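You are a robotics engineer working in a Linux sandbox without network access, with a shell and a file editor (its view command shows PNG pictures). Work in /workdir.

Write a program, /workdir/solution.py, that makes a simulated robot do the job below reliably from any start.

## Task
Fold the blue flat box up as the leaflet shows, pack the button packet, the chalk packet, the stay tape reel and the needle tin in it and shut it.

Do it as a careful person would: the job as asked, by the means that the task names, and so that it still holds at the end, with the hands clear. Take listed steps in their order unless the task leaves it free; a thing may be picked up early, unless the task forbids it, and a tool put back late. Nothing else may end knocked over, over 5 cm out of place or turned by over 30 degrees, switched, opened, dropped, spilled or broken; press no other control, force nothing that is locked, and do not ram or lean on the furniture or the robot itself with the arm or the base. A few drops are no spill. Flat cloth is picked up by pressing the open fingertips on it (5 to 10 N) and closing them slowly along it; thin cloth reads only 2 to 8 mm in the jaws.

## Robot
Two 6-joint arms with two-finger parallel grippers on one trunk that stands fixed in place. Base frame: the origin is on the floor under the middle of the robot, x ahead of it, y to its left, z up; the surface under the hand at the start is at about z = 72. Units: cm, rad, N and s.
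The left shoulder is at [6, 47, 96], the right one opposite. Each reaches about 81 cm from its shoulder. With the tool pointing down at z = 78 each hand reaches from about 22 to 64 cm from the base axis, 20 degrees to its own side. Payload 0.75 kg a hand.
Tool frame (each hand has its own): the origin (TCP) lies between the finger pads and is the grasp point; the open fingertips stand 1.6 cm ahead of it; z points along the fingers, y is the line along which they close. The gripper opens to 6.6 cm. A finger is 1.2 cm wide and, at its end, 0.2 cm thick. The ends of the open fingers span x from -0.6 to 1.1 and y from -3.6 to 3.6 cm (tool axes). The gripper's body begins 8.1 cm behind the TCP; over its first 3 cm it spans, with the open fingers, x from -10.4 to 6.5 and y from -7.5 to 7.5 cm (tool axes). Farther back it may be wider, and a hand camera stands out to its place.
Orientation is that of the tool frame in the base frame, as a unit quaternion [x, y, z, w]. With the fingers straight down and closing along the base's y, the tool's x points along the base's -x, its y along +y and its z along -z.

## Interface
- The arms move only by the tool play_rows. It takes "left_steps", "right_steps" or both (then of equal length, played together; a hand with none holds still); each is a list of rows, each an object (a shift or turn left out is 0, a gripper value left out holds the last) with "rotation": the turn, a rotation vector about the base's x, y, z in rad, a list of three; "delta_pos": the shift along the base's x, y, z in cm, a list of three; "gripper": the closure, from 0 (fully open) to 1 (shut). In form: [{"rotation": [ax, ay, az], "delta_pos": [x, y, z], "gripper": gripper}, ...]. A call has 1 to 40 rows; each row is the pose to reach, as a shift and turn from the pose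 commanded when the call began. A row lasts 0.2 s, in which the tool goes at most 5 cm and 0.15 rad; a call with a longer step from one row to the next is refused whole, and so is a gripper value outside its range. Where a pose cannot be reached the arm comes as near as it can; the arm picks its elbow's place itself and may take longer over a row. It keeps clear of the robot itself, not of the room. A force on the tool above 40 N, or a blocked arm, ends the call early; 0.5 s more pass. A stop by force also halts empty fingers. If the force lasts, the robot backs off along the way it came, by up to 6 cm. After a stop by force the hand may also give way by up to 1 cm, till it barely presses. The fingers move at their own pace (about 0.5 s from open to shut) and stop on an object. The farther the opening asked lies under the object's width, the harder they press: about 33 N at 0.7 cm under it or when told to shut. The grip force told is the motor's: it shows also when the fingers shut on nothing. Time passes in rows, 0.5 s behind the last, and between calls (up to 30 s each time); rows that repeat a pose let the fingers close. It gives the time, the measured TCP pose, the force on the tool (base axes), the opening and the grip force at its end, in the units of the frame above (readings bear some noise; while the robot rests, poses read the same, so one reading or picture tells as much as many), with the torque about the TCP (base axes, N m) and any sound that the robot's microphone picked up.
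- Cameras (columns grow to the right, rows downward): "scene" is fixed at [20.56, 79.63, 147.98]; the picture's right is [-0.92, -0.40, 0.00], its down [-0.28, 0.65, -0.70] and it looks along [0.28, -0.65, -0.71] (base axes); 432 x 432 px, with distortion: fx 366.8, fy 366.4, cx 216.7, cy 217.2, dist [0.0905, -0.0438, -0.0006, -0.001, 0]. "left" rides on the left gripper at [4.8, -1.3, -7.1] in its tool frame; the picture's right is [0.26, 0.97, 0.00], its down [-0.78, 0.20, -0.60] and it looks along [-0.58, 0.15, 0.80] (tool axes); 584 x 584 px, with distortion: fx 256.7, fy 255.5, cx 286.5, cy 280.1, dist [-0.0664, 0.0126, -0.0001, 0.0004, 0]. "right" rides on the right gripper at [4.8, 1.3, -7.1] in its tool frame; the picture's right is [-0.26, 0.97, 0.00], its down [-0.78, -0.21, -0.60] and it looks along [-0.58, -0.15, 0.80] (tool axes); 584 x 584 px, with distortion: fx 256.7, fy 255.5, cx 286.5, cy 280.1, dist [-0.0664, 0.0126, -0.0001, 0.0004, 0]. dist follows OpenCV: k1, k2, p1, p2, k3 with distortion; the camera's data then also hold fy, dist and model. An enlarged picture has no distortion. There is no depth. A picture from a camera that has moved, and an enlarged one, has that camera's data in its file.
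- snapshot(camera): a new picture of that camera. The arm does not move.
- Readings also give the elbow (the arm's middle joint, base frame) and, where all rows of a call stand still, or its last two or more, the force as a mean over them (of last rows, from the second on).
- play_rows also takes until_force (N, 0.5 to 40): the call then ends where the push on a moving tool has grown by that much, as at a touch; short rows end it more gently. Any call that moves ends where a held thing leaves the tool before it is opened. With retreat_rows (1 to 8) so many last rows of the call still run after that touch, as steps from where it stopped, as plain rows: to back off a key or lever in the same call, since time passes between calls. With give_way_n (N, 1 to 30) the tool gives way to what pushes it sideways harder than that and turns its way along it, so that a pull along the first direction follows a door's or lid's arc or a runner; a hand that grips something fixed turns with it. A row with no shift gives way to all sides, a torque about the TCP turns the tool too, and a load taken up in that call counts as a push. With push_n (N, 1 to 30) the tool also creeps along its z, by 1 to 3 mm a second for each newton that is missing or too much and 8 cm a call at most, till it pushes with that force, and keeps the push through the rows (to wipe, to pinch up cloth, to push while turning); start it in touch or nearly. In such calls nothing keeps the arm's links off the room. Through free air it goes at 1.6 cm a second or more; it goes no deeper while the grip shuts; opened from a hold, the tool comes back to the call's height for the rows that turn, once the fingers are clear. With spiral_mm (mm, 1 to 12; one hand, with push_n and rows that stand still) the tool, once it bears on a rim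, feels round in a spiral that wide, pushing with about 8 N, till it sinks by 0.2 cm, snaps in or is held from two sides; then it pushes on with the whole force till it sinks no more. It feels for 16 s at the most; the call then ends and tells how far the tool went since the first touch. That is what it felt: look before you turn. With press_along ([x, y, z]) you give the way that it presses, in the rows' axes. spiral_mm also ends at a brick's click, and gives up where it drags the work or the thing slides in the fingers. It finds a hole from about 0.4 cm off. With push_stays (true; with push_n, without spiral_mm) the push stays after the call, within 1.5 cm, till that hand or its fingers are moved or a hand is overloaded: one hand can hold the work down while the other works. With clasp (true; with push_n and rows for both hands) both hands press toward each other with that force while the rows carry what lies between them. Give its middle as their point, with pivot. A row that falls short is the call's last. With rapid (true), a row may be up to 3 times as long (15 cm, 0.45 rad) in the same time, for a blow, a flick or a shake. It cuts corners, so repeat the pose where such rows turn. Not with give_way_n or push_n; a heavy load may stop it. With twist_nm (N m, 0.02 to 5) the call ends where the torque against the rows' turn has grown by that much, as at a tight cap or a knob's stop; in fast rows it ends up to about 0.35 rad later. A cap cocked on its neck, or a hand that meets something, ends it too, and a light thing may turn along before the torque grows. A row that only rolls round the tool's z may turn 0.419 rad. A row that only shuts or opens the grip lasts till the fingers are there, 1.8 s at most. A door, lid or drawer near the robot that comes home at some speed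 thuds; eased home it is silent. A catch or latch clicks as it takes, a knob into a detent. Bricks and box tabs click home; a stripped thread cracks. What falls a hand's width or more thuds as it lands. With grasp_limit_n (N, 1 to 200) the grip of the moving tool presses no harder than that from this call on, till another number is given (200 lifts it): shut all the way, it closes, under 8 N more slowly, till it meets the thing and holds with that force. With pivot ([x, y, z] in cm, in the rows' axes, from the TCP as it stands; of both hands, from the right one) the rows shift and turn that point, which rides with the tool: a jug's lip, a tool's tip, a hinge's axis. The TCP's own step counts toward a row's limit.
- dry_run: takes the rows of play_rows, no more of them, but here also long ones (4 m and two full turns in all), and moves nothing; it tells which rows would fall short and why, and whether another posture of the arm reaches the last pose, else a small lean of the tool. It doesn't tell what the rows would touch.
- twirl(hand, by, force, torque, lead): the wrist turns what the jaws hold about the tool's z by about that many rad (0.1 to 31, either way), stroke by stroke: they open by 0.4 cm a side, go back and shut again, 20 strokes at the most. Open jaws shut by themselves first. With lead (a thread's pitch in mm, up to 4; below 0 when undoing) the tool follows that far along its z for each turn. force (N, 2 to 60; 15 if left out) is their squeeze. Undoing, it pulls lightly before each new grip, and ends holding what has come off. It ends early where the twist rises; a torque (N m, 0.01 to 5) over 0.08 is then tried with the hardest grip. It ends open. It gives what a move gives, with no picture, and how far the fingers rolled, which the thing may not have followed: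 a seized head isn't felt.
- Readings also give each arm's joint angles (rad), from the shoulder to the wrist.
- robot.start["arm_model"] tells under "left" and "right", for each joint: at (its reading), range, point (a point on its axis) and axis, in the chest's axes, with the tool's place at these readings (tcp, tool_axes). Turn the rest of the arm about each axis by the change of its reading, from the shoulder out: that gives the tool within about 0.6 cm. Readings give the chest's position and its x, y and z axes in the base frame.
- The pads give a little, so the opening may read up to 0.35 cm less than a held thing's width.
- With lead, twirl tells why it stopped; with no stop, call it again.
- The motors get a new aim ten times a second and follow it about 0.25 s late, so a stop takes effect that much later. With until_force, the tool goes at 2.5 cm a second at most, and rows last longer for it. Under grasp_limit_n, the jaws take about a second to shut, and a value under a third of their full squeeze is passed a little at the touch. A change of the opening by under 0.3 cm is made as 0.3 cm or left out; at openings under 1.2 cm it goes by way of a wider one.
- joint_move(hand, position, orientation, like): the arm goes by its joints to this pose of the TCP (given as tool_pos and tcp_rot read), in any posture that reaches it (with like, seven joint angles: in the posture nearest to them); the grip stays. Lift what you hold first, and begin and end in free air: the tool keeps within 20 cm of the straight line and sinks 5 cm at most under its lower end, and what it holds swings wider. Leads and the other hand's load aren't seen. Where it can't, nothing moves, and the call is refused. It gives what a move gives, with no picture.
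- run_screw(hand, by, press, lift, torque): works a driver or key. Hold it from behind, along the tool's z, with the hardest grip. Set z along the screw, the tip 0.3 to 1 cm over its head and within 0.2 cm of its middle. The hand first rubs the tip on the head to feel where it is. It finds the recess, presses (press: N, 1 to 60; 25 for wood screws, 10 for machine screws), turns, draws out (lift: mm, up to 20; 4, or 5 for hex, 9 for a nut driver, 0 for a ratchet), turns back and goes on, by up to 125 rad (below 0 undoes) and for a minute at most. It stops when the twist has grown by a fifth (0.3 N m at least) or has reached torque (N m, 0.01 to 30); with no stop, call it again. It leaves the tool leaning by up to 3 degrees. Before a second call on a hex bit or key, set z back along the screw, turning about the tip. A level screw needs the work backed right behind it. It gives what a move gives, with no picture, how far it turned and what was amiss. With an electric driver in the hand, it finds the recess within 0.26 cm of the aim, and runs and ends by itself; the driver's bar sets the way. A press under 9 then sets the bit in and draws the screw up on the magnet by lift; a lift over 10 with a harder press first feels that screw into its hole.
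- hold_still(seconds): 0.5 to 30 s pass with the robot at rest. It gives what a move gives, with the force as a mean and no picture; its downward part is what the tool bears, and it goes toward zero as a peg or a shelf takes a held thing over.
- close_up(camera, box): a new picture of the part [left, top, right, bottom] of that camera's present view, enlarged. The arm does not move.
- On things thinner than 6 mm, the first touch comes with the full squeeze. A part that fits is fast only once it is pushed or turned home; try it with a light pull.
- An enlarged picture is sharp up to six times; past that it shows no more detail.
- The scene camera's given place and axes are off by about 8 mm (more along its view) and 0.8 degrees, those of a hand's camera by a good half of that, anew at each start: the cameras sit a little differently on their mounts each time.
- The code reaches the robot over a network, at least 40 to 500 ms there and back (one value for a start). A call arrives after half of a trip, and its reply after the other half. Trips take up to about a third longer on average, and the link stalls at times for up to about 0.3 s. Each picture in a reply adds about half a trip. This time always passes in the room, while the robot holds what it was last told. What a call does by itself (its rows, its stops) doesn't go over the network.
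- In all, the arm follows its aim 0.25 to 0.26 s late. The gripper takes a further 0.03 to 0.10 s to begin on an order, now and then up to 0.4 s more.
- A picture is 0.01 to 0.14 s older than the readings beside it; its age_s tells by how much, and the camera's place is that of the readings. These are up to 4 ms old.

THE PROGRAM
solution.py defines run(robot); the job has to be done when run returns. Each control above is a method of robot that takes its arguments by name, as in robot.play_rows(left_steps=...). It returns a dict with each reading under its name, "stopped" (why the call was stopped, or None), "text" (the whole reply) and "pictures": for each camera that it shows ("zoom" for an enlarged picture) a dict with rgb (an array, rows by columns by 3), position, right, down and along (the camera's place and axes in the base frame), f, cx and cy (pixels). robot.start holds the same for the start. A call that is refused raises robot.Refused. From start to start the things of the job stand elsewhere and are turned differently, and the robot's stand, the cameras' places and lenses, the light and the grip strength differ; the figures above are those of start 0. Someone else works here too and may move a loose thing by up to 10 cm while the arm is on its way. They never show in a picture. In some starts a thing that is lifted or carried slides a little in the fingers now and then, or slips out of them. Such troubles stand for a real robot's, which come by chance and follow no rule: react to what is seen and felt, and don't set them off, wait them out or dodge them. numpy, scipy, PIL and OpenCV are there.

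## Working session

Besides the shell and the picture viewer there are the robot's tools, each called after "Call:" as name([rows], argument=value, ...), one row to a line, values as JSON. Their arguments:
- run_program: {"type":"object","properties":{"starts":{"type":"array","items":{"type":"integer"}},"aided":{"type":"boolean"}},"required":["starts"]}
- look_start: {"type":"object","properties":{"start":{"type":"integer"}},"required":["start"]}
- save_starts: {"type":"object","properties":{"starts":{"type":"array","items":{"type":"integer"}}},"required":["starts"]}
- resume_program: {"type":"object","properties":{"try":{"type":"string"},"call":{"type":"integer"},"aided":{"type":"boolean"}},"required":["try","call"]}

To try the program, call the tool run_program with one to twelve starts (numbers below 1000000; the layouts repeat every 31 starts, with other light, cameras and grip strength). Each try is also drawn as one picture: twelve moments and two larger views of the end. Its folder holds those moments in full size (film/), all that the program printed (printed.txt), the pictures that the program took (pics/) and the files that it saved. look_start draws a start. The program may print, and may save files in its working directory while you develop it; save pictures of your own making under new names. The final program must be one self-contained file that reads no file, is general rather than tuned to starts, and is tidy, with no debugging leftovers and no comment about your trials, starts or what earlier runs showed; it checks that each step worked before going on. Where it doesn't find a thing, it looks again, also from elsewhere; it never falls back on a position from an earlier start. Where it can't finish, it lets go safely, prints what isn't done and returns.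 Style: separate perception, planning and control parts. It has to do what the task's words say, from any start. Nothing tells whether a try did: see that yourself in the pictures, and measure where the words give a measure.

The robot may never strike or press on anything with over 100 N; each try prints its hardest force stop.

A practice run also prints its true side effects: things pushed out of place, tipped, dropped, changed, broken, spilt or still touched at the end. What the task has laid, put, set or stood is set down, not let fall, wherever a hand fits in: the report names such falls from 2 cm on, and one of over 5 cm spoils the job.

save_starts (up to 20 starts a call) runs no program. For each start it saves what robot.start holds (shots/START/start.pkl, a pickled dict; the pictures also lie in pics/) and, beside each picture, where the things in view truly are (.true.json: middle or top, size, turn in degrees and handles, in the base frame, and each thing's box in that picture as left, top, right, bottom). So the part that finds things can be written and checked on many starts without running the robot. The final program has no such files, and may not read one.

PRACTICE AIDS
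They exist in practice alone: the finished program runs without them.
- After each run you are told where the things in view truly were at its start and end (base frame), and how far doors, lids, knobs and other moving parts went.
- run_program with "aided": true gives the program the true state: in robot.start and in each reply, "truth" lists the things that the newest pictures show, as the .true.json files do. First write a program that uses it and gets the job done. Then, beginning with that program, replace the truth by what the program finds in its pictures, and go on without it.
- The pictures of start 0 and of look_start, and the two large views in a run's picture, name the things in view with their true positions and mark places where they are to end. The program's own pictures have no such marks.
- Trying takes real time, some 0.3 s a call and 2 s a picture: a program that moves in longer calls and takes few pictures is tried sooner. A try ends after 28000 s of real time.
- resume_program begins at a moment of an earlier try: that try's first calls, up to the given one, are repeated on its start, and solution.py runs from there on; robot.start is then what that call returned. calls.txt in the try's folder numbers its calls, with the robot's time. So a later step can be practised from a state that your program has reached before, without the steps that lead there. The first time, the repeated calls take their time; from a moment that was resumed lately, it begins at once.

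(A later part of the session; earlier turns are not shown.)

```bash
cd /workdir && cat src/e_tracker.py src/f_search.py && sed -n 1,400p src/d_vision.py | grep -n "^def \|^class \|    def " ; cat sheet.py; cat tmp/t.py; cat tmp/p2.py; ls runs | tail -12; nproc
```

```text
# ---------------------------------------------------------------- perception: calibration and tracking

BLOCK = {"left": slice(0, 12), "right": slice(12, 24), "scene": slice(24, 30)}
PLACE, ANGLES, UNKNOWNS = slice(30, 36), slice(36, 36 + len(FOLDS)), 36 + len(FOLDS)
HAND_SPREAD = [*np.radians([0.6, 0.6, 0.8, 2.0, 2.0, 3.0]), 0.45, 0.45, 0.45, *np.radians([0.4] * 3)]
SCENE_SPREAD = [1.0, 1.0, 1.0, *np.radians([0.8] * 3)]
SHAKE_SPREAD = np.array([0.05, 0.05, 0.05, *np.radians([0.1] * 3)])


class Tracker:
    """One joint estimate of the arms' joint offsets, the cameras' mounts and the carton's state."""

    def __init__(self, linkages, mounts):
        self.linkages, self.mounts = linkages, mounts
        self.errors = np.zeros(30)
        self.carton = Carton.on_table(0, 0, 0)
        self.cov = np.diag(np.square([*HAND_SPREAD, *HAND_SPREAD, *SCENE_SPREAD, 3, 3, 0.1, 1e-3, 1e-3, 0.1,
                                      *[2e-3] * len(FOLDS)]))

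    def adopt(self, other):
        self.errors, self.carton, self.cov = other.errors, other.carton, other.cov

    def offsets(self, hand):
        return self.errors[BLOCK[hand]][:6]

    def mount(self, hand):
        error = self.errors[BLOCK[hand]]
        return Pose(self.mounts[hand].p + error[6:9], turn(error[9:]) @ self.mounts[hand].R)

    def camera(self, picture):
        """Where the picture was really taken, and how that pose moves with the calibration."""
        error = self.errors[BLOCK[picture.camera]]
        if picture.camera == "scene":
            return Pose(picture.pose.p + error[:3], turn(error[3:]) @ picture.pose.R), np.eye(6)
        linkage = self.linkages[picture.camera]
        tool, points, axes = linkage.chain(picture.joints + error[:6])
        told = linkage.tool(picture.joints).inverse() @ picture.pose
        pose = tool @ Pose(told.p + error[6:9], turn(error[9:]) @ told.R)
        by_joints = np.vstack([np.cross(axes, pose.p - points).T, axes.T])
        return pose, np.hstack([by_joints, np.kron(np.eye(2), tool.R)])

    def expecting(self, carton, shift, yaw, folds):
        """A copy that takes the carton to be like this, give or take cm, degrees and degrees for the named folds."""
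        spread = np.zeros(UNKNOWNS)
        spread[PLACE] = shift, shift, 0, 0, 0, np.radians(yaw)
        spread[ANGLES] = np.radians([folds.get(name, 0.0) for name in FOLDS])
        other = copy.copy(self)
        other.carton, other.cov = carton, self.cov + np.diag(spread ** 2)
        if is_rolled(carton):
            fixed = [ANGLES.start + FOLDS.index(name) for name in LOCKED]
            other.carton = carton.changed(LOCKED)
            other.cov[fixed] = other.cov[:, fixed] = 0.0
            other.cov[fixed, fixed] = np.radians(0.3) ** 2
        return other

    def doubt(self, name):
        return np.degrees(np.sqrt(np.diag(self.cov)[ANGLES][FOLDS.index(name)]))

    def apply(self, errors, carton, change):
        self.errors = errors + change[:30]
        pose = Pose(carton.pose.p + change[PLACE][:3], turn(change[PLACE][3:]) @ carton.pose.R)
        angles = {name: carton.angles[name] + step for name, step in zip(FOLDS, np.degrees(change[ANGLES]))}
        self.carton = Carton(pose, angles)

    def edge_rows(self, picture, shake, reach):
        """Linear equations from one picture: by the unknowns, by its own shake, and the misses."""
        camera, by_errors = self.camera(picture)
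        camera = Pose(camera.p + shake[:3], turn(shake[3:]) @ camera.R)
        chosen, points, slopes, misses = edge_evidence(picture, camera, self.carton, reach)
        found = np.isfinite(misses)
        chosen, points, slopes, misses = chosen[found], points[found], slopes[found], misses[found]
        by_camera = -np.hstack([slopes, np.cross(points - camera.p, slopes)])
        rows = np.zeros((len(misses), UNKNOWNS))
        rows[:, BLOCK[picture.camera]] = by_camera @ by_errors
        rows[:, PLACE] = np.hstack([slopes, np.cross(points - self.carton.pose.p, slopes)])
        placed = self.carton.placements()
        hinges = np.array([placed[name](PANELS[name].hinge) for name in FOLDS])
        axes = np.array([placed[name].R @ PANELS[name].axis for name in FOLDS])
        swing = np.cross(axes, points[:, None] - hinges)
        rows[:, ANGLES] = np.einsum("nfi,ni->nf", swing, slopes) * RIM_MOVED_BY[chosen]
        return rows, by_camera, misses

    def fit(self, pictures, reaches, guess=None):
        """Correct everything by the carton's edges, seeking them within ever fewer pixels."""
        errors, carton, prior = self.errors, self.carton, np.linalg.inv(self.cov)
        state = np.zeros(UNKNOWNS + 6 * len(pictures))
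        if guess is not None:
            state[PLACE] = np.r_[guess.pose.p - carton.pose.p, rotvec_of(guess.pose.R @ carton.pose.R.T)]
            state[ANGLES] = np.radians([guess.angles[name] - carton.angles[name] for name in FOLDS])
        stiffness = np.diag(np.r_[np.zeros(UNKNOWNS), np.tile(SHAKE_SPREAD ** -2, len(pictures))])
        stiffness[:UNKNOWNS, :UNKNOWNS] = prior
        for reach in reaches:
            self.apply(errors, carton, state)
            blocks, misses = [], []
            for index, picture in enumerate(pictures):
                own = slice(UNKNOWNS + 6 * index, UNKNOWNS + 6 * index + 6)
                rows, by_camera, miss = self.edge_rows(picture, state[own], reach)
                blocks.append(np.pad(rows, ((0, 0), (0, 6 * len(pictures)))))
                blocks[-1][:, own] = by_camera
                misses.append(miss)
            rows, misses, step = np.vstack(blocks), np.concatenate(misses), np.zeros(len(state))
            for _ in range(4):
                weights = 1 / (1 + ((misses - rows @ step) / (0.3 * reach)) ** 2) / (1.0 + 0.4 * reach) ** 2
                information = stiffness + rows.T @ (rows * weights[:, None])
                step = np.linalg.solve(information, rows.T @ (weights * misses) - stiffness @ state)
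            state = state + step
        self.apply(errors, carton, state)
        self.cov = np.linalg.inv(information)[:UNKNOWNS, :UNKNOWNS]

    def fit_fingertips(self, hand, pictures):
        """Correct a hand camera's mount by where it shows the fingertips."""
        for point, pixel in find_fingertips(pictures, self.mount(hand)):
            mount = self.mount(hand)
            slopes = pictures[0].slopes(point[None], mount)[0]
            rows = np.zeros((2, UNKNOWNS))
            rows[:, BLOCK[hand]][:, 6:] = -np.hstack([slopes, np.cross(point - mount.p, slopes)])
            gain = self.cov @ rows.T @ np.linalg.inv(rows @ self.cov @ rows.T + 1.2 ** 2 * np.eye(2))
            self.apply(self.errors, self.carton, gain @ (pixel - pictures[0].project(point, mount)))
            self.cov = self.cov - gain @ rows @ self.cov

    def agreement(self, pictures, carton=None, fold=None, lenient=False):
        """How many rim points (of those that a fold moves) lie on an edge, and how many should show.

        A lenient count does not miss them where blue lies on blue or in deep shade.
        """
        hits = total = 0
        for picture in pictures:
            camera = self.camera(picture)[0]
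            chosen, points, _, misses = edge_evidence(picture, camera, carton or self.carton, 3)
            found = np.abs(misses) < 2.5
            counted = RIM_MOVED_BY[chosen, FOLDS.index(fold)] if fold else np.ones(len(chosen), bool)
            if lenient and len(chosen):
                counted &= found | (sample(picture.edgeless, picture.project(points, camera)[None])[0] < 0.5)
            hits, total = hits + (found & counted).sum(), total + counted.sum()
        return hits, total


# ---------------------------------------------------------------- perception: finding the carton

CELL = 0.5
GRID_X, GRID_Y = np.meshgrid(np.arange(-10, 100, CELL), np.arange(-70, 90, CELL))
GRID_ORIGIN = np.array([GRID_X[0, 0], GRID_Y[0, 0]])


def seen_from_above(picture, camera, image, height=TABLE_Z, outside=0.0):
    """A map of the picture laid out on the level grid at this height."""
    points = np.stack([GRID_X, GRID_Y, np.full_like(GRID_X, height)], -1)
    pixels = picture.project(points, camera)
    sight = points - camera.p
    pixels[sight @ camera.R[:, 2] < 0.45 * np.linalg.norm(sight, axis=-1)] = -9
    return sample(image, pixels, outside)


def shape_matches(votes, outlines, yaws):
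    """For each yaw: the best mean vote that the outlines cover, the yaw, and where they then lie."""
    half, matches = int(np.linalg.norm(np.vstack(outlines)[:, :2], axis=1).max() / CELL) + 2, []
    padded = np.pad(np.float32(votes), half)
    for yaw in yaws:
        shape = np.zeros((2 * half + 1, 2 * half + 1), np.float32)
        for outline in outlines:
            corners = outline[:, :2] @ turn_deg(EZ, yaw)[:2, :2].T
            cv2.fillConvexPoly(shape, np.int32((corners / CELL + half) * 16), 1.0, shift=4)
        _, score, _, cell = cv2.minMaxLoc(cv2.matchTemplate(padded, shape, cv2.TM_CCORR))
        matches.append((score / shape.sum(), yaw, np.array(cell) * CELL + GRID_ORIGIN))
    return sorted(matches, key=lambda match: -match[0])


def blank_guesses(tracker, pictures):
    """The two likeliest poses of the flat blank, end for end; none if too little of it shows."""
    votes = np.mean([seen_from_above(picture, tracker.camera(picture)[0], (2 * picture.card - 1) * (1 - picture.hidden))
                     for picture in pictures], 0)
    matches = shape_matches(votes, [panel.outline for panel in PANELS.values()], np.arange(-180, 180, 4.0))
    other = next(match for match in matches if abs(wrap_deg(match[1] - matches[0][1])) > 120)
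    return [Carton.on_table(*place, yaw) for score, yaw, place in (matches[0], other) if score > 0.15]


def rim_share(tracker, pictures, fold=None):
    hits, total = tracker.agreement(pictures, fold=fold, lenient=not fold)
    return hits / max(total, 8 if fold else 60)


def fit_blank(tracker, pictures):
    """Set the tracker, calibration and all, by pictures of the flat blank; gives the share of the rim found."""
    trials = []
    for guess in blank_guesses(tracker, pictures):
        trials.append(copy.copy(tracker))
        trials[-1].carton = guess
        trials[-1].fit(pictures, (40, 40, 30, 30, 20, 20, 14, 10, 7, 5, 3, 3))
    tracker.adopt(max(trials, key=lambda trial: rim_share(trial, pictures), default=tracker))
    return rim_share(tracker, pictures)


class Silhouettes:
    """Scores how well a carton's outline covers the blue in some pictures."""

    SHRINK = 3

    def __init__(self, tracker, pictures):
        self.views = [(picture, tracker.camera(picture)[0], cv2.resize(
            (2 * picture.card - 1) * (1 - picture.hidden), None, fx=1 / self.SHRINK, fy=1 / self.SHRINK,
            interpolation=cv2.INTER_AREA)) for picture in pictures]

    def score(self, carton):
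        outlines = [np.linspace(c, np.roll(c, -1, 0), 3, endpoint=False, axis=1).reshape(-1, 3)
                    for c in carton.corners().values()]
        points, cuts = np.vstack(outlines), np.cumsum([len(outline) for outline in outlines])[:-1]
        total = 0.0
        for picture, camera, votes in self.views:
            pixels = np.clip((picture.project(points, camera) + 0.5) / self.SHRINK - 0.5, -1e3, 1e3)
            shape = np.zeros(votes.shape, np.uint8)
            for outline in np.split(np.int32(pixels * 16), cuts):
                cv2.fillPoly(shape, [outline], 1, shift=4)
            total += votes[shape > 0].sum()
        return total

    def climb(self, carton, folds, steps=(4.0, 2.0, 1.0, 0.5, 0.25)):
        """The best cover near this carton, by shifting it, turning it and bending the named folds."""
        def varied(base, kind, amount):
            if kind in FOLDS:
                return base.changed({kind: base.angles[kind] + 6 * amount})
            shift, yaw = {"x": (EX, 0), "y": (EY, 0), "yaw": (0 * EX, 3)}[kind]
            return base.changed(pose=Pose(base.pose.p + amount * shift, turn_deg(EZ, yaw * amount) @ base.pose.R))

        best = self.score(carton)
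        for step in steps:
            for _ in range(8):
                before = best
                for kind in ["x", "y", "yaw"] + (list(folds) if step <= 2.0 else []):
                    for trial in (varied(carton, kind, step), varied(carton, kind, -step)):
                        score = self.score(trial)
                        if score > best + 3:
                            best, carton = score, trial
                            break
                if best == before:
                    break
        return carton


def scan_fold(tracker, pictures, carton, name, span):
    """The carton with one fold set to where its edges show best."""
    def merit(angle):
        hits, total = tracker.agreement(pictures, carton.changed({name: angle}), name)
        return (hits - 0.35 * total) - 4 * ((angle - tracker.carton.angles[name]) / span) ** 2

    angles = tracker.carton.angles[name] + np.arange(-span, span + 1, 3.0)
    return carton.changed({name: max(angles[(angles > -25) & (angles < 185)], key=merit)})


def follow_carton(prior, pictures):
    """A copy of the tracker that is brought up to date with new pictures."""
    loose = [name for name in FOLDS if prior.doubt(name) > 4]
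    rough, tracker = copy.copy(prior), copy.copy(prior)
    rough.fit(pictures, (10, 7, 5, 3), Silhouettes(prior, pictures).climb(prior.carton, loose))
    guess = rough.carton
    for name in loose:
        guess = scan_fold(prior, pictures, guess, name, min(3 * prior.doubt(name), 100))
    tracker.fit(pictures, (6, 5, 4, 3, 3), guess)
    return tracker


def is_convincing(tracker, pictures, folds):
    """Whether most of the rim lies on edges, also that of each of these folds."""
    shown = [name for name in folds if tracker.agreement(pictures, fold=name)[1] > 8]
    return rim_share(tracker, pictures) > 0.62 and all(rim_share(tracker, pictures, name) > 0.3 for name in shown)
5:def disc(radius):
9:def sample(image, pixels, outside=0.0):
14:class Picture:
17:    def __init__(self, camera, data, joints=None):
34:    def hide(self, mask, margin):
37:    def hide_fingers(self, mount, opening, margin):
48:    def hide_load(self, mount):
54:    def project(self, points, pose):
61:    def slopes(self, points, pose):
66:    def rays(self, pixels, pose):
74:    def in_view(self, pixels, margin=0):
78:def design_rim(spacing=0.45):
102:def visible_rim(carton, eye):
123:def find_edges(picture, pixels, normals, reach):
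141:def edge_evidence(picture, camera, carton, reach):
156:def find_fingertips(pictures, mount):
#!/usr/bin/env python3
"""sheet.py [run-substring] [pattern...] : contact sheet of the pictures of the last (or given) run -> tmp/s.png"""
import sys,glob,os,argparse
from PIL import Image,ImageDraw
ap=argparse.ArgumentParser(); ap.add_argument('-r',default=''); ap.add_argument('-c',type=int,default=3); ap.add_argument('-s',type=int,default=440); ap.add_argument('-o',default='tmp/s.png'); ap.add_argument('-g',type=float,default=1.0); ap.add_argument('-q',action='store_true'); ap.add_argument('pat',nargs='*')
a=ap.parse_args()
d=sorted([x for x in glob.glob('/workdir/runs/*') if a.r in os.path.basename(x)],key=lambda x:int(os.path.basename(x).split('_')[0]))[-1]
fs=[f for f in sorted(glob.glob(d+'/pics/*.png')) if not os.path.basename(f).startswith('000')]+sorted(glob.glob(d+'/v_*.png'))+sorted(glob.glob(d+'/v_*.jpg'))
if a.pat: fs=[f for f in fs if any(p in os.path.basename(f) for p in a.pat)]
if not a.q and os.path.exists(d+'/log.txt'): print(open(d+'/log.txt').read())
print(d,len(fs))
fs=fs[:a.c*(4000//a.s)]
if fs:
    n=len(fs); c=min(a.c,n); W=Image.new('RGB',(c*a.s,((n+c-1)//c)*a.s))
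    for i,f in enumerate(fs):
        im=Image.open(f).convert('RGB').resize((a.s,a.s),Image.LANCZOS)
        if a.g!=1: im=im.point(lambda v:255*(v/255)**a.g)
        ImageDraw.Draw(im).text((3,3),os.path.basename(f)[:-4],fill=(255,255,0)); W.paste(im,((i%c)*a.s,(i//c)*a.s))
    W.save('/workdir/'+a.o)
import zlib,pickle,glob,sys,types,json,time
exec(''.join(open(f).read() for f in sorted(glob.glob('/workdir/src/*.py'))))
np.set_printoptions(precision=2,suppress=True,linewidth=190)
def bench(run,name):
    r=(str(run).split('s')+['*'])[:2]
    f=glob.glob(f'/workdir/runs/{int(r[0]):03d}_start{r[1]}/ck_{name}_*.pk?')[0]; d=open(f,'rb').read(); d=pickle.loads(d if f[-1]=='l' else zlib.decompress(d)); B=Job(types.SimpleNamespace(start=d['start']))
    B.body.readings.update(d['readings']); t=B.tracker; t.errors=d['errors']; t.cov=d['cov']; t.carton=Carton(Pose(*d['carton'][0]),d['carton'][1]); B.room.__dict__.update(d['room']); B.extra=d['extra']; m=d.get('more')
    if m: B.tries=Counter(m['tries']); B.body.clicks=m['clicks']; B.board=Pose(*m['board']) if m['board'] else None
    for i,(a,b) in zip(B.items,(m or {}).get('items',[])): i.pose=a and Pose(*a); i.place=b and Pose(*b)
    return B
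def shot(s):
    st=pickle.load(open(f'/workdir/shots/{s}/start.pkl','rb')); B=Job(types.SimpleNamespace(start=st)); T={}
    for f in glob.glob(f'/workdir/shots/{s}/pics/*.true.json'):
        d=json.load(open(f)); d=d if isinstance(d,list) else d.get('things',d)
        for t in d: T[t['name']]=t
    b=T['blue flat box']; B.tracker.carton=Carton.on_table(*b['centre'][:2],b['yaw']); B.T=T
    B.room.learn(bare_table(B.tracker,[B.first['scene']]),B.carton); return B
def survey_pics(run):
    r=(str(run).split('s')+['*'])[:2]
    return [Picture(c,d,j) for c,j,d in pickle.load(open(glob.glob(f'/workdir/runs/{int(r[0]):03d}_start{r[1]}/pics.pkl')[0],'rb'))]
def truth(s):
    T={}
    for f in glob.glob(f'/workdir/shots/{s}/pics/*.true.json'):
        d=json.load(open(f)); d=d if isinstance(d,list) else d.get('things',d)
        for t in d: T[t['name']]=t
    return T
def topview(a): return np.ascontiguousarray(a[::-1,::-1].swapaxes(0,1)[::1,:])
def layout(s):
    B=shot(s); T=B.T; bd=T.get('trimmings board') or dict(centre=np.mean([T[n]['centre'] for n in('button packet','chalk packet')],0),yaw=T['chalk packet']['yaw']); P=Pose(bd['centre'],turn_deg(EZ,bd['yaw'])); e=B.room.edge
    bare=bare_table(B.tracker,[B.first['scene']])|np.uint8((GRID_X>e)&(GRID_X<max(64,e+43))&(GRID_Y<50)&(GRID_Y>bd['centre'][1]-14))
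    bare[covered_cells([P(rectangle(17,17))])>0]=0; B.room=Room(); B.room.learn(bare,B.carton); B.room.lower(P(rectangle(24,24)),3); return B
exec(open('/workdir/tmp/t.py').read())
ang={**LOCKED,'left back ear':90,'right back ear':90,'back wall':40,'lid flap':65,'left lid wing':84,'right lid wing':84}
for s in map(int,sys.argv[1:]):
    B=layout(s); t0=time.time(); B.tracker.carton=B.carton.changed(ang); L=B.tracker.linkages; o=[]
    for it in B.items: it.pose=Pose([*B.T[it.name]['centre'][:2],72.8],turn_deg(EZ,B.T[it.name]['yaw'])) if it.name in B.T else None
    def perform(move): B.tracker.carton=B.carton.changed(pose=move.goal); o.append('>(%.0f,%.0f,%.0f)'%(*move.goal.p[:2],move.goal.yaw))
    def transfer(item,arm,way):
        item.pose=way.foot; o.append('TOP'*int(way.foot.p[2]>73)); item.place=B.carton.pose.inverse()@way.foot; o.append(f"{item.name[:2]}:{arm.hand[0]}{np.degrees(np.arccos(-way.poses[0].R[2,2])):.0f} e{way.merit(arm.linkage,B.room)[1][0]:.2f} z{way.poses[1].p[2]-72:.0f}")
    B.perform=perform; B.transfer=transfer; B.park=lambda a:0; B.search=lambda *a:0
    B.calibrate=lambda a:(B.tries.update(['calibrate']),o.append('cal'))
    try: B.pack(); o.append('|'); B.shutting_site()
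    except Trouble as t: o.append(str(t))
    print(s,' '.join(o),f'{time.time()-t0:.0f}s',flush=True)
057_start13
058_start13
059_start45
059_start47
060_start33
060_start47
061_start33
062_start47
063_start47
064_start47
065_start47
066_start47
2
```

```bash
cd /workdir && cat runs/060_start33/log.txt | cut -c1-200; head -5 runs/060_start33/calls.txt; python3 - <<'E'
import re,collections
L=[l.split() for l in open('/workdir/runs/060_start33/calls.txt')]
print(L[100][:8])
E
```

```text
(41.6,27.3,-19)[0.2,-0.5,-1] 
m00 #21 pry LS e(1, 0.79) v2:0.98 (41.1,27.4,-20)[0.2,-0.5,0] LS17
   ! 61 play_rows stopped in row 2 (left hand): the held thing left the tool; the commanded pose is now the measured one []
m01 #46 pry LS e(1, 0.77) v2:0.99 (41.0,27.4,-20)[0.2,-0.5,-1] LS38
   ! 78 play_rows stopped in row 5 (left hand): the held thing left the tool; the commanded pose is now the measured one []
m02 #70 pinch LS e(4, 0.43) MISHAP:play/lead v2:0.86 (46.2,25.4,-18)[0.2,-0.6,-1] LS33
m03 #87 pry LS e(0, 0.35) v2:0.96 (47.3,24.8,-18)[0.2,-0.5,-0] LS46
m04 #107 pinch >(39,37,-138) e(4, 0.57) v2:0.99 (36.5,36.4,-136)[0.2,-0.5,0] LS47
m05 #126 pinch LS e(1, 0.56) v2:0.95 (36.0,37.0,-136)[0.3,-0.4,-0] LS83
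m06 #146 pry RS e(1, 0.88) v2:0.99 (36.0,37.2,-136)[0.3,-0.5,-1] LS84 RS24
   ! 190 play_rows stopped in row 2 (left hand): the held thing left the tool; the commanded pose is now the measured one []
m07 #173 pry RS e(1, 0.99) v2:0.90 (36.0,37.1,-136)[0.3,-0.4,-0] LS84 RS41
   ! 207 play_rows stopped in row 7 (left hand): the held thing left the tool; the commanded pose is now the measured one []
m08 #199 pinch RS e(4, 0.55) MISHAP:play/lead v2:0.97 (39.0,40.3,-137)[0.3,-0.4,-0] LS83 RS33
   unsure 2 0.91 {'RS': (45, 44, 152)}
   unsure 4 0.87 {'RS': (44, 83, 280)}
m09 #216 pry RS e(1, 0.99) v5:0.90 (40.4,41.6,-137)[0.3,-0.4,-1] WT4? IW-4? LS84 RS45
m10 #241 pinch RS e(2, 0.83) v2:0.96 (40.3,42.0,-137)[0.4,-0.4,-1] WT4/0 IW-4/0 LS83 RS85
m11 #262 pinch LFE e(1, 0.99) v2:0.94 (42.7,42.0,-128)[0.4,-0.5,0] WT7/0 IW-5/0 LS84 LFE80 RS85
m12 #284 pinch LBE e(0, 0.3) v2:0.92 (42.7,42.6,-130)[0.3,-0.5,-1] WT7? IW-6? LS85 LFE81 LBE87 RS85
m13 #307 pinch >(54,38,-178) e(2, 1.0) v2:0.96 (54.1,38.5,-178)[0.3,-0.6,-1] WT5/0 IW-6? LS84 LFE81 LBE88 RS85
m14 #325 pinch RFE e(1, 0.75) v2:0.95 (53.1,37.7,178)[0.3,-0.6,-1] WT6/0 IW-6/0 LS84 LFE79 LBE87 RS85 RFE85
m15 #348 pinch RBE e(0, 0.62) v2:0.93 (52.6,38.3,-178)[0.3,-0.5,-1] WT4/0 IW-5/0 LS84 LFE80 LBE88 RS83 RFE86 RBE87
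m16 #371 pinch FW e(4, 0.79) v2:0.89 (52.3,38.3,-180)[0.3,-0.5,-0] FW53 WT4/1 IW-4/1 LS81 LFE85 LBE89 RS85 RFE87 RBE88/85
m17 #397 pinch WT e(1, 0.33) v2:0.91 (52.8,38.1,-178)[0.3,-0.6,-0] FW47 WT47/44 IW-4/2 LS81 LFE88 LBE88 RS85 RFE89 RBE87
m18 #418 pinch >(46,52,158) e(2, 1.0) v2:0.93 (45.5,52.3,158)[0.4,-0.5,-0] FW47 WT47 IW-3/2 LS82 LFE88 LBE88 RS86 RFE89 RBE87
m19 #436 roll IW e(1, 0.7) v2:0.91 (45.3,52.2,158)[0.4,-0.4,-0] FW90 WT90/77 IW90/102 LS90 LFE90 LBE87 RS90 RFE90 RBE86
   ! 477 play_rows  ['heard: click, click']
m20 #472 press WT e(0, 1.0) v2:0.90 (45.1,52.2,159)[0.5,-0.4,-1] FW90 WT90 IW90 LS90 LFE90 LBE89 RS90 RFE90 RBE88/85
   ! 509 play_rows stopped in row 2 (left hand): the held thing left the tool; the commanded pose is now the measured one []
m21 #489 pry LLW e(1, 0.54) v2:0.92 (44.8,52.5,158)[0.4,-0.4,0] FW90 WT90 IW90 LS90 LFE90 LBE87 LLW18? RS90 RFE90 RBE85
m22 #518 pry LLW e(1, 1.0) v2:0.91 (43.8,53.4,157)[0.3,-0.4,-0] FW90 WT90 IW90 LS90 LFE90 LBE87 LLW35? RS90 RFE90 RBE85
   ! 550 play_rows  ["left hand out of reach, approached as far as the arm can: row 2 (row 2: the arm can't take that pose from this posture; short by 0"]
   ! 552 play_rows  ["left hand out of reach, approached as far as the arm can: row 7 (row 7: the arm can't take that pose from this posture; short by 0"]
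   ! 554 play_rows  ['left hand out of reach, approached as far as the arm can: row 2 (row 2: joint 6 at its end (1 is at the shoulder); short by 0.9 cm']
   ! 555 play_rows  ['left hand out of reach, approached as far as the arm can: row 1 (row 1: joint 6 at its end (1 is at the shoulder); short by 1.1 cm']
m23 #542 pinch LLW e(4, 0.82) v2:0.93 (43.1,54.0,151)[0.4,-0.4,0] FW90 WT90 IW90 LS90 LFE90 LBE87 LLW72? RS90 RFE90 RBE85
   ! 579 play_rows stopped in row 2 (left hand): the held thing left the tool; the commanded pose is now the measured one []
m24 #560 pry FLAP e(1, 0.99) v2:0.92 (43.2,54.2,151)[0.4,-0.4,-1] FW90 WT90 IW90 FLAP21? LS90 LFE90 LBE87 LLW72? RS90 RFE90? RBE85
   ! 603 play_rows stopped in row 1 (left hand): the held thing left the tool; the commanded pose is now the measured one []
m25 #588 pry FLAP e(1, 0.99) v2:0.90 (43.2,54.6,151)[0.4,-0.4,-0] FW90? WT90 IW90? FLAP46/43 LS90 LFE90? LBE85 LLW72 RS90 RFE90? RBE84
m26 #612 pinch FLAP e(0, 0.51) v2:0.88 (43.0,54.9,151)[0.4,-0.5,-0] FW90? WT90 IW90? FLAP65 LS90 LFE90? LBE85 LLW72 RS90 RFE90? RBE83
m27 #630 pinch >(52,50,119) e(0, 0.67) v2:0.85 (52.4,50.6,120)[0.3,-0.6,-1] FW90 WT90 IW90 FLAP66? LS90 LFE90 LBE87? LLW71? RS90 RFE90 RBE86
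m28 #648 pinch LLW e(0, 0.51) v2:0.90 (52.0,50.7,120)[0.3,-0.5,-0] FW90 WT90 IW90 FLAP67? LS90 LFE90 LBE87 LLW85? RS90 RFE90 RBE85
m29 #667 pry RLW e(0, 0.87) v2:0.93 (51.4,51.0,120)[0.5,-0.6,-0] FW90 WT90 IW90 FLAP67? LS90? LFE90? LBE86 LLW86? RS90 RFE90 RBE84 RLW8
   ! 709 play_rows stopped in row 2 (left hand): the held thing left the tool; the commanded pose is now the measured one []
m30 #690 pry RLW e(0, 0.84) v2:0.89 (51.4,51.1,121)[0.4,-0.5,-1] FW90? WT90 IW90 FLAP66 LS90? LFE90? LBE87 LLW86? RS90 RFE90 RBE85 RLW29
   ! 734 play_rows stopped in row 2 (left hand): the held thing left the tool; the commanded pose is now the measured one []
m31 #718 pry RLW e(0, 0.99) v2:0.89 (51.0,51.3,121)[0.4,-0.6,-1] FW90? WT90 IW90 FLAP68/64 LS90? LFE90? LBE87 LLW85? RS90 RFE90 RBE85 RLW49
m32 #743 pinch RLW e(3, 0.56) v2:0.93 (51.1,50.8,121)[0.3,-0.5,-1] FW90? WT90 IW90 FLAP66? LS90 LFE90 LBE86 LLW86 RS90 RFE90? RBE84 RLW85?
m33 #763 pinch BW e(1, 0.52) v2:0.91 (50.7,50.8,122)[0.3,-0.5,-0] FW90 WT90/87 IW90 BW37 FLAP62? LS90 LFE90 LBE84/89 LLW83? RS90 RFE90 RBE86/89 RLW85?
checkpoint folded 785
  #788 spot button r r15 0.98 at [40.3 -7.6 72.8] err [ 0.  -0.7  0. ] 1 
  #788 spot needle r r15 0.98 at [ 42.2 -15.4  72.8] err [-0.1 -0.1  0. ]  
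  #788 spot chalk  r r15 0.86 at [ 34.3 -17.3  72.8] err [0.4 0.  0. ] 0 
  #788 spot stay t r r15 0.93 at [32.4 -9.4 72.8] err [ 0.5 -0.5  0. ]  
m34 #790 pinch >(32,8,-6) e(1, 0.73) v2:0.88 (31.8,8.5,-6)[0.0,-0.7,0] FW90 WT90/86 IW90/93 BW37? FLAP62? LS90 LFE90 LBE91 LLW85? RS90 RFE90 RBE88 RLW86?
#820 calibrated [-0.3 -0.4  0.5  1.7 -0.2 -1.4] [ 0.38  0.08 -0.2 ] sd [0.24 0.2  0.25 0.08 0.13 0.48] (31.6,8.3,-6)[0.2,-0.5,-0] FW90 WT90/86 IW90/93 BW37 FLAP65? LS90 LFE90 LBE90? LLW85? RS90 RFE90 
  #822 spot button r r15 0.99 at [40.  -6.7 72.8] err [-0.3  0.2  0. ] 1 
  #822 spot needle r r15 0.55 NO T(42.3,-15.3,73.6 y-167 t0)
  #822 spot chalk  r r15 0.88 at [ 33.9 -16.8  72.8] err [0.  0.5 0. ] 4 
  #822 spot stay t r r15 0.97 at [31.9 -8.6 72.8] err [-0.   0.3  0. ]  
  #824 spot needle r r15 0.97 at [ 42.3 -14.9  72.8] err [0.  0.4 0. ]  
t35 #825 needle tin right lean 28 e0.40 to [-3.9  3.6  0.1]
  #827 spot needle r r6 0.86 at [ 42.3 -14.9  72.8] err [-0.   0.4  0. ]  
   ! 836 play_rows stopped in row 6 (right hand): the force on the tool changed by as much as was asked; the commanded pose now lies on the row's line, as far along as the tool got []
  #842 spot needle r r6 0.98 at [28.1 12.5 72.3] err [-0.2  0.4  0. ]  IN [-3.9  3.8  0.3]
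    e(1, 0.73) T(28.3,12.1,73.1 y-174 t0) (31.6,8.3,-6)[0.2,-0.5,-0] FW90 WT90/86 IW90/93 BW37 FLAP66? LS90 LFE90 LBE91 LLW85 RS90 RFE90? RBE89 RLW86?
t36 #843 chalk packet right lean 28 e0.58 to [ 3.9 -2.2  0.2]
  #846 spot chalk  r r6 0.91 at [ 33.8 -16.9  72.8] err [-0.1  0.4  0. ] 1 
  #859 spot chalk  r r6 0.99 at [35.1  5.6 72.3] err [-0.2  0.4  0. ] 1 IN [ 3.8 -2.3  0.3]
    e(1, 0.73) T(35.3,5.2,73.1 y83 t0) (31.6,8.3,-6)[-0.0,-0.7,-1] FW90 WT90/86 IW90/93 BW37 FLAP66? LS90 LFE90 LBE90 LLW85? RS90 RFE90 RBE89 RLW86?
t37 #860 stay tape reel left lean 28 e0.59 to [3.9 3.6 0.2]
  #863 spot stay t l r6 0.98 at [ 35.9 -12.6  72.8] err [-0.1  0.3  0. ]  
     T(36.0,-12.9,73.6 y-167 t0) (31.6,8.3,-6)[-0.0,-0.7,-1] FW90 WT90/86 IW90/93 BW37? FLAP66? LS90 LFE90 LBE90 LLW85? RS90 RFE90 RBE89 RLW86?
t38 #864 button packet left lean 28 e0.38 to [3.9 3.6 0.2]
  #866 spot button l r6 0.57 NO T(40.3,-6.9,73.6 y-167 t0)
  #866 spot button l r2 0.95 at [40.3 -6.6 72.8] err [-0.   0.3  0. ] 1 
  #881 spot button l r6 0.52 NO T(35.9,10.5,73.1 y174 t0)
  #881 spot button l r2 0.99 at [35.8 11.1 72.3] err [-0.1  0.6  0. ] 0 IN [3.8 3.4 0.3]
    e(1, 0.73) glance 0.18 T(35.9,10.5,73.1 y174 t0) (31.7,8.1,-6)[0.2,-0.2,1] FW90 WT90/86 IW90/93 BW37/31 FLAP66? LS90? LFE90? LBE90 LLW85? RS90 RFE90 RBE89/83 RLW86
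t39 #882 stay tape reel right lean 15 e0.58 to [-3.9 -2.2  0.1]
  #886 spot stay t r r6 0.97 at [ 35.9 -12.5  72.8] err [-0.1  0.4  0. ]  
  #903 spot stay t r r6 0.98 at [ 36.  -12.6  72.8] err [-0.1  0.2  0. ]  
    e(1, 0.73) MOVED T(36.1,-12.8,73.6 y-170 t0) (31.8,9.5,-7)[-0.1,-0.6,-2] FW90 WT90/86 IW90/93 BW37? FLAP66 LS90 LFE90 LBE90? LLW85? RS90 RFE90 RBE89/83 RLW86?
t40 #906 stay tape reel right lean 28 e0.52 to [-3.9 -2.2  0.2]
  #909 spot stay t r r6 0.97 at [ 36.  -12.5  72.8] err [-0.1  0.3  0. ]  
  #924 spot stay t r r6 0.99 at [27.4  7.5 72.3] err [-0.1  0.3  0. ]  IN [-3.9 -2.3  0.3]
    e(1, 0.73) glance 0.31 T(27.5,7.2,73.1 y-178 t0) (31.6,9.3,-8)[0.0,-0.6,-1] FW90 WT90/86 IW90/93 BW37/32 FLAP66? LS90 LFE90 LBE90 LLW85? RS90 RFE90 RBE89/83 RLW86?
checkpoint packed 926
#935 ready l [-0.1 24.1  5.2] F[0. 1. 2.] r [ 0.  -7.9  3.1] F[-1. -3.  1.] T(31.7,9.0,-8) FW=89 WT=86 IW=93 FLAP=64 LFE=90 LLW=84 RS=89 RFE=90 RLW=85
#938 ajar l [0.1 6.  4.9] F[ 0.  2. -1.] r [ 0.  -7.9  3.1] F[-2. -3.  1.] T(31.7,9.1,-8) FW=89 WT=86 IW=93 BW=90 LID=66 FLAP=64 LFE=90 LBE=90 RFE=90 RBE=90
#940 atflap l [0.  5.9 5. ] F[-0.  1. -1.] r [-0.  -7.3 12.3] F[-2. -4.  1.] T(31.6,9.0,-8) FW=89 WT=86 IW=93 BW=90 LID=66 FLAP=64 LBE=90 LLW=87 RBE=90 RLW=87
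#942 tucked l [0.1 6.1 5. ] F[0. 5. 1.] r [ 0.  -6.   6.6] F[ 0. -4.  5.] T(31.7,9.4,-9) FW=89 WT=86 IW=93 BW=87 LID=85 FLAP=55 LFE=90 LBE=89 RFE=90 RBE=89
#944 lid78 l [0.1 5.8 4.4] F[-1.  8.  2.] r [ 0.  -6.2  6.4] F[-1. -5.  4.] T(31.7,9.4,-9) FW=89 WT=86 IW=93 BW=88 LID=85 FLAP=52 LFE=90 LBE=90 RFE=90 RBE=90
#946 clear l [-0.4  5.   4.5] F[-1.  3. -1.] r [-0.5 -8.6  7.6] F[ 2.  4. -4.] T(31.3,8.8,-9) FW=89 WT=86 IW=93 BW=90 LID=82 FLAP=52 LFE=90 LBE=90 RFE=90 RBE=90
#948 lid88 l [-0.1  4.7  4.6] F[-3.  2.  2.] r [-0.5 -8.6  7.6] F[ 1.  4. -4.] T(31.5,8.5,-9) FW=89 WT=86 IW=93 BW=90 LID=83 FLAP=52 LFE=90 LBE=90 RFE=90 RBE=90
#956 pressed l [-0.   4.7  4.5] F[-3.  2.  1.] r [ 0.2 -5.   5.8] F[ 1.  1. 15.] T(31.5,8.5,-9) FW=89 WT=86 IW=93 BW=90 LID=88 FLAP=4 LFE=90 LBE=90 RFE=90 RBE=90
#959 leftoff l [-0.2  6.4 18.8] F[ 1. -1. -4.] r [ 0.2 -5.   5.8] F[ 1.  1. 15.] T(31.5,8.5,-9) FW=89 WT=86 IW=93 LID=88 FLAP=2 LFE=90 LLW=88 RS=89 RFE=90 RLW=88
#964 rightoff l [ 0.1  6.3 19.2] F[ 1. -1. -0.] r [ 0.2 -7.4 18.6] F[ 1. -1. -4.] T(31.7,8.4,-8) FW=89 WT=86 IW=93 BW=50 LID=52 FLAP=15 LFE=90 LLW=84 RFE=90 RLW=86
   unsure 2 0.53 {'BW': (94, 33, 218), 'LID': (120, 15, 115), 'FLAP': (90, 0, 0)}
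   unsure 4 0.44 {'BW': (94, 82, 601), 'LID': (102, 69, 456), 'FLAP': (94, 8, 69)}
   unsure 5 0.50 {'BW': (138, 59, 356), 'LID': (121, 34, 153), 'FLAP': (93, 27, 41)}
   ! 974 joint_move stopped (left hand): the force on the tool passed its limit at 46 N (the readings are from after the stop); the commanded pose is now the measured one []
TROUBLE the arm met something on its way
end #974 clock 2009.9 real 2332
1 2.0 s joint_move
2 4.1 s joint_move
3 4.4 s snapshot
4 4.9 s snapshot
5 7.8 s joint_move
['101', '162.4', 's', 'play_rows']
```

```bash
cd /workdir && cat runs/060_start47/log.txt | cut -c1-170 | grep -v "^   !" | head -60
```

```text
(39.1,12.2,-19)[-1.6,-0.8,-1] 
m00 #21 pry LS e(1, 0.34) v2:0.99 (39.4,12.1,-19)[-1.5,-0.8,-1] 
m01 #44 pry LS e(1, 0.31) v2:0.98 (39.3,12.2,-19)[-1.5,-0.7,-1] 
m02 #65 pry LS e(1, 0.33) v2:0.99 (39.2,12.4,-19)[-1.5,-0.7,-1] 
m03 #87 pry LS e(1, 0.34) v2:0.98 (39.0,12.5,-19)[-1.5,-0.7,-1] LS3
m04 #110 pry LS e(1, 0.36) v2:0.99 (38.3,13.0,-20)[-1.5,-0.7,-1] LS14
m05 #135 pry LS e(1, 0.38) v2:0.99 (38.4,12.9,-20)[-1.5,-0.7,-1] LS33
m06 #159 drag >(37,18,-20) e(0, 0.98) v2:0.97 (36.4,17.8,-21)[-1.4,-0.7,-1] LS34
m07 #179 pry RS e(0, 0.47) v2:0.97 (36.1,17.7,-22)[-1.5,-0.7,-1] LS33 RS3
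m08 #207 pry LS e(0, 0.35) v2:0.96 (37.8,17.2,-20)[-1.4,-0.7,-1] LS45 RS3
m09 #230 pinch LS e(5, 0.25) MISHAP:play/lead v2:0.96 (41.3,16.0,-17)[-1.5,-0.8,-0] LS61 RS3
m10 #248 pinch >(40,38,-113) e(3, 1.0) v2:0.98 (39.3,37.0,-112)[-1.1,-0.7,-1] LS61 RS3
m11 #264 pinch LS e(1, 0.92) v2:0.96 (39.1,37.3,-112)[-1.1,-0.7,-1] LS84 RS3
m12 #283 pry RS e(1, 0.99) v2:0.99 (39.0,37.5,-112)[-1.2,-0.7,-1] LS84 RS12
m13 #311 pry RS e(1, 0.99) v2:0.97 (39.2,38.5,-114)[-1.1,-0.7,-1] LS85 RS21
m14 #335 pry RS e(1, 0.99) v2:0.94 (39.1,38.6,-114)[-1.1,-0.6,-1] LS85 RS38
m15 #363 pinch RS e(0, 0.94) v2:0.95 (38.9,39.0,-114)[-1.1,-0.7,-1] LS84 RS84
m16 #383 pinch LFE e(1, 0.99) v2:0.94 (40.4,38.9,-107)[-1.1,-0.7,-1] LS81 LFE81 RS85
m17 #406 pinch RFE e(0, 0.69) v2:0.90 (41.5,38.5,-111)[-1.1,-0.7,-1] LS81 LFE80 RS85 RFE85
m18 #429 pinch >(38,37,-103) e(1, 0.99) v2:0.88 (38.0,36.9,-102)[-1.1,-0.7,-1] LS81 LFE82 RS86 RFE86
m19 #447 pinch LBE e(0, 0.43) v2:0.93 (37.8,37.6,-103)[-1.2,-0.7,-1] LS81 LFE82 LBE88 RS85 RFE86
m20 #469 pinch RBE e(1, 0.47) v2:0.91 (37.1,37.2,-101)[-1.1,-0.7,-1] LS82? LFE81 LBE87 RS85 RFE88 RBE87
m21 #492 pinch >(34,52,-157) e(1, 0.48) v2:0.92 (34.0,52.3,-157)[-0.9,-0.7,-0] LS81 LFE80 LBE88 RS86 RFE85? RBE87
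m22 #510 pinch FW e(1, 0.44) v2:0.88 (34.1,52.0,-156)[-0.9,-0.7,-1] FW53 LS79 LFE84 LBE90/87 RS82 RFE86 RBE90/86
m23 #536 pinch WT e(1, 0.92) v2:0.89 (34.2,51.6,-156)[-0.9,-0.6,-0] FW50/45 WT47/52 LS80 LFE89 LBE88 RS82 RFE89 RBE88
m24 #557 roll IW e(1, 0.72) MISHAP:play/roll v2:0.91 (33.9,51.4,-155)[-0.9,-0.7,-1] FW46 WT46/58 IW17/2 LS86 LFE88 LBE88 RS85 RFE88 RBE88
m25 #588 roll IW e(1, 0.72) v2:0.78 (33.5,51.1,-156)[-0.8,-0.7,-0] FW90 WT90/70 IW90/108 LS90 LFE90 LBE87 RS90 RFE90 RBE87
m26 #622 press WT e(1, 1.0) v2:0.86 (33.5,51.1,-155)[-0.9,-0.7,-1] FW90 WT90/70 IW90/108 LS90 LFE90 LBE89 RS90 RFE90 RBE88
m27 #640 squeeze IW e(1, 1.0) v2:0.86 (33.9,51.5,-155)[-0.9,-0.6,-1] FW90 WT90/70 IW90/108 LS90 LFE90 LBE88 RS90 RFE90 RBE88
m28 #655 press WT e(1, 1.0) v2:0.86 (34.0,51.5,-155)[-1.0,-0.6,-1] FW90 WT90/70 IW90/108 LS90 LFE90 LBE89 RS90 RFE90 RBE88?
m29 #671 squeeze IW e(1, 1.0) v2:0.86 (34.0,51.5,-155)[-0.9,-0.6,-0] FW90 WT90/70 IW90/108 LS90 LFE90 LBE88 RS90 RFE90 RBE87
m30 #686 press WT e(1, 1.0) v2:0.81 (33.9,51.5,-154)[-0.9,-0.6,-1] FW90 WT90/70 IW90/108 LS90 LFE90 LBE91/87 RS90 RFE90 RBE89?
m31 #700 pry LLW e(0, 0.88) v2:0.73 (33.5,51.6,-155)[-0.8,-0.7,-1] FW90 WT90/70 IW90/106 LS90 LFE90 LBE87 LLW3? RS90? RFE90 RBE86
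m32 #724 pry LLW e(0, 0.91) v2:0.74 (33.4,51.6,-155)[-0.8,-0.6,-1] FW90 WT90/70 IW90/105 LS90 LFE90 LBE87 LLW4? RS90? RFE90 RBE86
   unsure 2 0.58 {'LLW': (33, 6, 60)}
m33 #746 pry LLW e(0, 0.93) v4:0.84 (32.8,51.5,-156)[-0.9,-0.6,-1] FW90? WT90? IW90? LS90/87 LFE90/86 LBE88 RS90/87 RFE90? RBE87
   unsure 2 0.46 {'LLW': (9, 8, 40)}
m34 #773 pry LLW e(0, 0.96) v4:0.73 (32.5,51.4,-157)[-0.8,-0.5,-1] FW90? WT90? IW90/61 LS90/86 LFE90? LBE88 RS90/86 RFE90? RBE87
   unsure 2 0.42 {'LLW': (0, 10, 49)}
   unsure 4 0.52 {'LLW': (-2, 32, 104)}
m35 #803 pry LLW e(0, 0.95) v5:0.80 (32.2,51.5,-158)[-0.9,-0.6,-1] FW90? WT90? IW90/61 FLAP-3/0 LS90/86 LFE90? LBE87 RS90/86 RFE90? RBE87
   unsure 2 0.43 {'LLW': (0, 10, 49)}
m36 #831 pry LLW e(0, 0.92) v4:0.79 (32.0,51.6,-158)[-0.9,-0.6,-1] FW90? WT90? IW90/61 FLAP-3/0 LS90/86 LFE90? LBE88 RS90/86 RFE90? RBE87
   unsure 2 0.49 {'LLW': (0, 10, 40)}
m37 #856 pry LLW e(0, 0.91) v4:0.82 (31.6,51.6,-159)[-0.9,-0.6,-1] FW90? WT90? IW90/61 FLAP-3/0 LS90/86 LFE90? LBE88 RS90/86 RFE90? RBE87
m38 #884 pry LLW e(0, 0.9) v2:0.74 (31.5,51.5,-159)[-0.9,-0.5,-1] FW90? WT90? IW90/61 LS90/86 LFE90/86 LBE87 RS90? RFE90? RBE87
m39 #908 pry LLW  v2:0.74 (31.5,51.5,-159)[-0.9,-0.5,-1] FW90? WT90? IW90/61 LS90/86 LFE90/86 LBE87 RS90? RFE90? RBE87
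TROUBLE the left lid wing would not go where it should
end #908 clock 1435.7 real 1627
```

```bash
cd /workdir && cat tmp/c.py; python3 tmp/c.py 60s47 m31 'left lid wing' 703 722; python3 tmp/c.py 60s47 m35 'left lid wing' 806 828;  python3 tmp/c.py 60s33 m21 'left lid wing' 492 516
```

```text
exec(open('/workdir/tmp/t.py').read())
run,ck,name,a,b=sys.argv[1:6]; a,b=int(a),int(b)
B=bench(run,ck); r=(run.split('s')+['*'])[:2]; C=pickle.load(open(glob.glob(f'/workdir/runs/{int(r[0]):03d}_start{r[1]}/calls.pkl')[0],'rb')); H=B.carton.crease(name); I=H.inverse()
for i in range(a,b):
    c,args,rep=C[i]; B.body.readings.update(rep); arm=B.left
    if c!='play_rows': continue
    t=sorted([I(arm.fingertip(s))[[0,2]] for s in(1,-1)],key=lambda v:v[0]); z=I.R@arm.pose.R[:,2]
    print(i+1,'in',t[0],'out',t[1],f'lean {np.degrees(np.arctan2(z[0],-z[2])):.1f}','F',(H.R.T@arm.force).round(),f"M {(H.R.T@arm.torque)[1]:.2f} w {arm.opening} g {rep['left_grip_force']:.0f}",args.get('grasp_limit_n',''))
704 in [-0.74  0.61] out [4.43 0.41] lean -2.1 F [ 0. -0.  2.] M 0.00 w 5.17 g 0 
705 in [-0.77  0.2 ] out [4.42 0.02] lean -2.0 F [ 1. -0. 10.] M 0.30 w 5.19 g 0 
706 in [-0.74  0.23] out [4.34 0.03] lean -2.2 F [ 7.  1. 20.] M 0.45 w 5.08 g 0 
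707 in [-0.75  0.23] out [4.32 0.01] lean -2.5 F [ 2.  2. 22.] M 0.31 w 5.08 g 0 
708 in [-0.81  0.24] out [4.25 0.01] lean -2.6 F [ 7. -4. 23.] M 0.29 w 5.06 g 0 
709 in [-0.83  0.24] out [ 4.23 -0.  ] lean -2.7 F [10.  1. 27.] M 0.53 w 5.06 g 0 
710 in [-0.83  0.22] out [ 4.29 -0.02] lean -2.6 F [ 6. -1. 24.] M 0.51 w 5.12 g 0 
711 in [-0.81  0.23] out [3.78 0.  ] lean -2.8 F [ 2. -0. 25.] M 0.56 w 4.6 g 6 5
712 in [-0.85  0.25] out [3.73 0.02] lean -2.9 F [ 5.  2. 22.] M 0.18 w 4.58 g 7 
713 in [-0.85  0.26] out [ 3.74 -0.01] lean -3.4 F [ 1.  0. 24.] M -0.57 w 4.6 g 7 
714 in [-0.82  0.27] out [3.74 0.52] lean 3.1 F [10. -0. 32.] M 0.74 w 4.56 g 6 6
715 in [-0.76  0.26] out [2.36 0.89] lean 11.4 F [-1.  2. 25.] M 0.34 w 3.19 g 0 7
716 in [-0.72  0.25] out [2.11 0.85] lean 11.9 F [ 3. -4. -2.] M 0.07 w 2.9 g 0 
717 in [-1.41  0.36] out [2.81 1.21] lean 11.4 F [-2.  0. -2.] M -0.05 w 4.3 g 0 200
718 in [-1.45  5.47] out [2.76 6.38] lean 12.1 F [ 3. -3. -2.] M -0.07 w 4.3 g 0 
719 in [-3.44  8.11] out [3.03 9.38] lean 11.1 F [ 3. -3. -1.] M 0.04 w 6.59 g 0 200
807 in [-0.59  0.56] out [4.59 0.38] lean -2.0 F [ 0. -0.  2.] M -0.03 w 5.19 g 0 
808 in [-0.85  0.49] out [4.33 0.28] lean -2.4 F [ 0. -0.  1.] M -0.06 w 5.19 g 0 
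809 in [-0.94  0.23] out [ 4.26 -0.  ] lean -2.5 F [-1.  3.  8.] M 0.24 w 5.21 g 0 
810 in [-1.16  0.25] out [ 4.   -0.03] lean -3.0 F [ 5.  0. 20.] M -0.13 w 5.17 g 0 
811 in [-1.16  0.24] out [ 4.   -0.02] lean -2.9 F [ 9. -1. 25.] M 0.14 w 5.17 g 0 
812 in [-1.15  0.23] out [4.02 0.02] lean -2.3 F [ 8. -2. 28.] M 0.72 w 5.17 g 0 
813 in [-1.11  0.23] out [3.64 0.02] lean -2.6 F [ 6. -1. 30.] M 0.70 w 4.75 g 5 5
814 in [-1.11  0.24] out [3.63 0.03] lean -2.5 F [ 2.  3. 24.] M 0.36 w 4.75 g 5 
815 in [-1.11  0.25] out [ 3.63 -0.  ] lean -3.1 F [ 3.  2. 24.] M 0.04 w 4.75 g 5 
816 in [-1.09  0.26] out [3.62 0.55] lean 3.4 F [ 8. -1. 31.] M 0.79 w 4.72 g 4 6
817 in [-1.05  0.29] out [1.9  0.89] lean 11.5 F [-1.  1. 24.] M 0.34 w 3.02 g 0 7
818 in [-1.04  0.32] out [1.93 0.96] lean 12.1 F [ 4. -3. -3.] M -0.00 w 3.04 g 0 
819 in [-1.73  0.47] out [2.61 1.36] lean 11.6 F [-1.  0. -3.] M 0.02 w 4.43 g 0 200
820 in [-1.81  5.56] out [2.52 6.51] lean 12.3 F [ 4. -4. -2.] M -0.05 w 4.43 g 0 
821 in [-3.75  8.25] out [2.71 9.56] lean 11.6 F [ 4. -4. -2.] M -0.05 w 6.59 g 0 200
493 in [-0.83  0.49] out [4.37 0.29] lean -2.1 F [-1.  1.  1.] M -0.03 w 5.2 g 0 
494 in [-1.    0.44] out [4.2  0.22] lean -2.5 F [-2.  0.  3.] M -0.09 w 5.2 g 0 
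495 in [-1.13  0.2 ] out [ 4.14 -0.07] lean -2.9 F [-7. -0. 10.] M 0.22 w 5.28 g 2 
496 in [-1.26  0.22] out [ 4.08 -0.1 ] lean -3.5 F [ 4. -1. 17.] M -0.75 w 5.35 g 3 
497 in [-1.26  0.21] out [ 4.08 -0.11] lean -3.5 F [ 6.  1. 23.] M -0.83 w 5.35 g 4 
498 in [-1.19  0.15] out [ 4.08 -0.13] lean -3.0 F [12. -1. 26.] M -0.49 w 5.28 g 2 
499 in [-1.19  0.15] out [ 3.9  -0.06] lean -2.4 F [10.  1. 26.] M 0.72 w 5.1 g 0 
500 in [-1.2   0.16] out [ 3.84 -0.05] lean -2.4 F [10.  2. 26.] M 0.74 w 5.05 g 5 5
501 in [-1.2   0.15] out [ 3.84 -0.05] lean -2.4 F [ 6. -2. 24.] M 0.61 w 5.05 g 6 
502 in [-1.2   0.16] out [ 3.84 -0.06] lean -2.5 F [ 2.  1. 24.] M 0.34 w 5.05 g 6 
503 in [-1.21  0.17] out [ 3.81 -0.12] lean -3.2 F [ 3. -1. 21.] M -0.68 w 5.03 g 6 
504 in [-1.16  0.13] out [3.78 0.45] lean 3.6 F [ 9. -0. 31.] M 0.94 w 4.95 g 4 6
505 in [-1.16  0.17] out [3.61 1.23] lean 12.6 F [ 4.  1. 24.] M 0.77 w 4.88 g 6 7
506 in [-1.18  0.2 ] out [3.28 1.92] lean 21.1 F [ 4.  0. 20.] M 0.62 w 4.78 g 7 8
507 in [-0.6   0.29] out [2.74 2.22] lean 30.0 F [ 5. -0. 10.] M 0.15 w 3.85 g 5 8
508 in [-0.56  0.3 ] out [2.29 2.49] lean 37.5 F [ 5. -1. 11.] M 0.17 w 3.6 g 7 8
509 in [0.04 0.81] out [2.36 2.71] lean 39.2 F [ 2.  1. -2.] M 0.04 w 3.0 g 0 
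510 in [1.36 1.87] out [3.62 3.85] lean 41.1 F [-0.  0. -3.] M 0.03 w 3.0 g 0 
511 in [1.24 2.32] out [4.55 5.22] lean 41.3 F [-1.  2. -4.] M -0.02 w 4.4 g 0 200
512 in [-1.51  6.46] out [1.75 9.41] lean 42.1 F [ 3.  1. -3.] M -0.10 w 4.4 g 0 
513 in [-2.93  6.77] out [ 2.03 11.12] lean 41.3 F [ 3. -1. -3.] M -0.08 w 6.6 g 0 200
```

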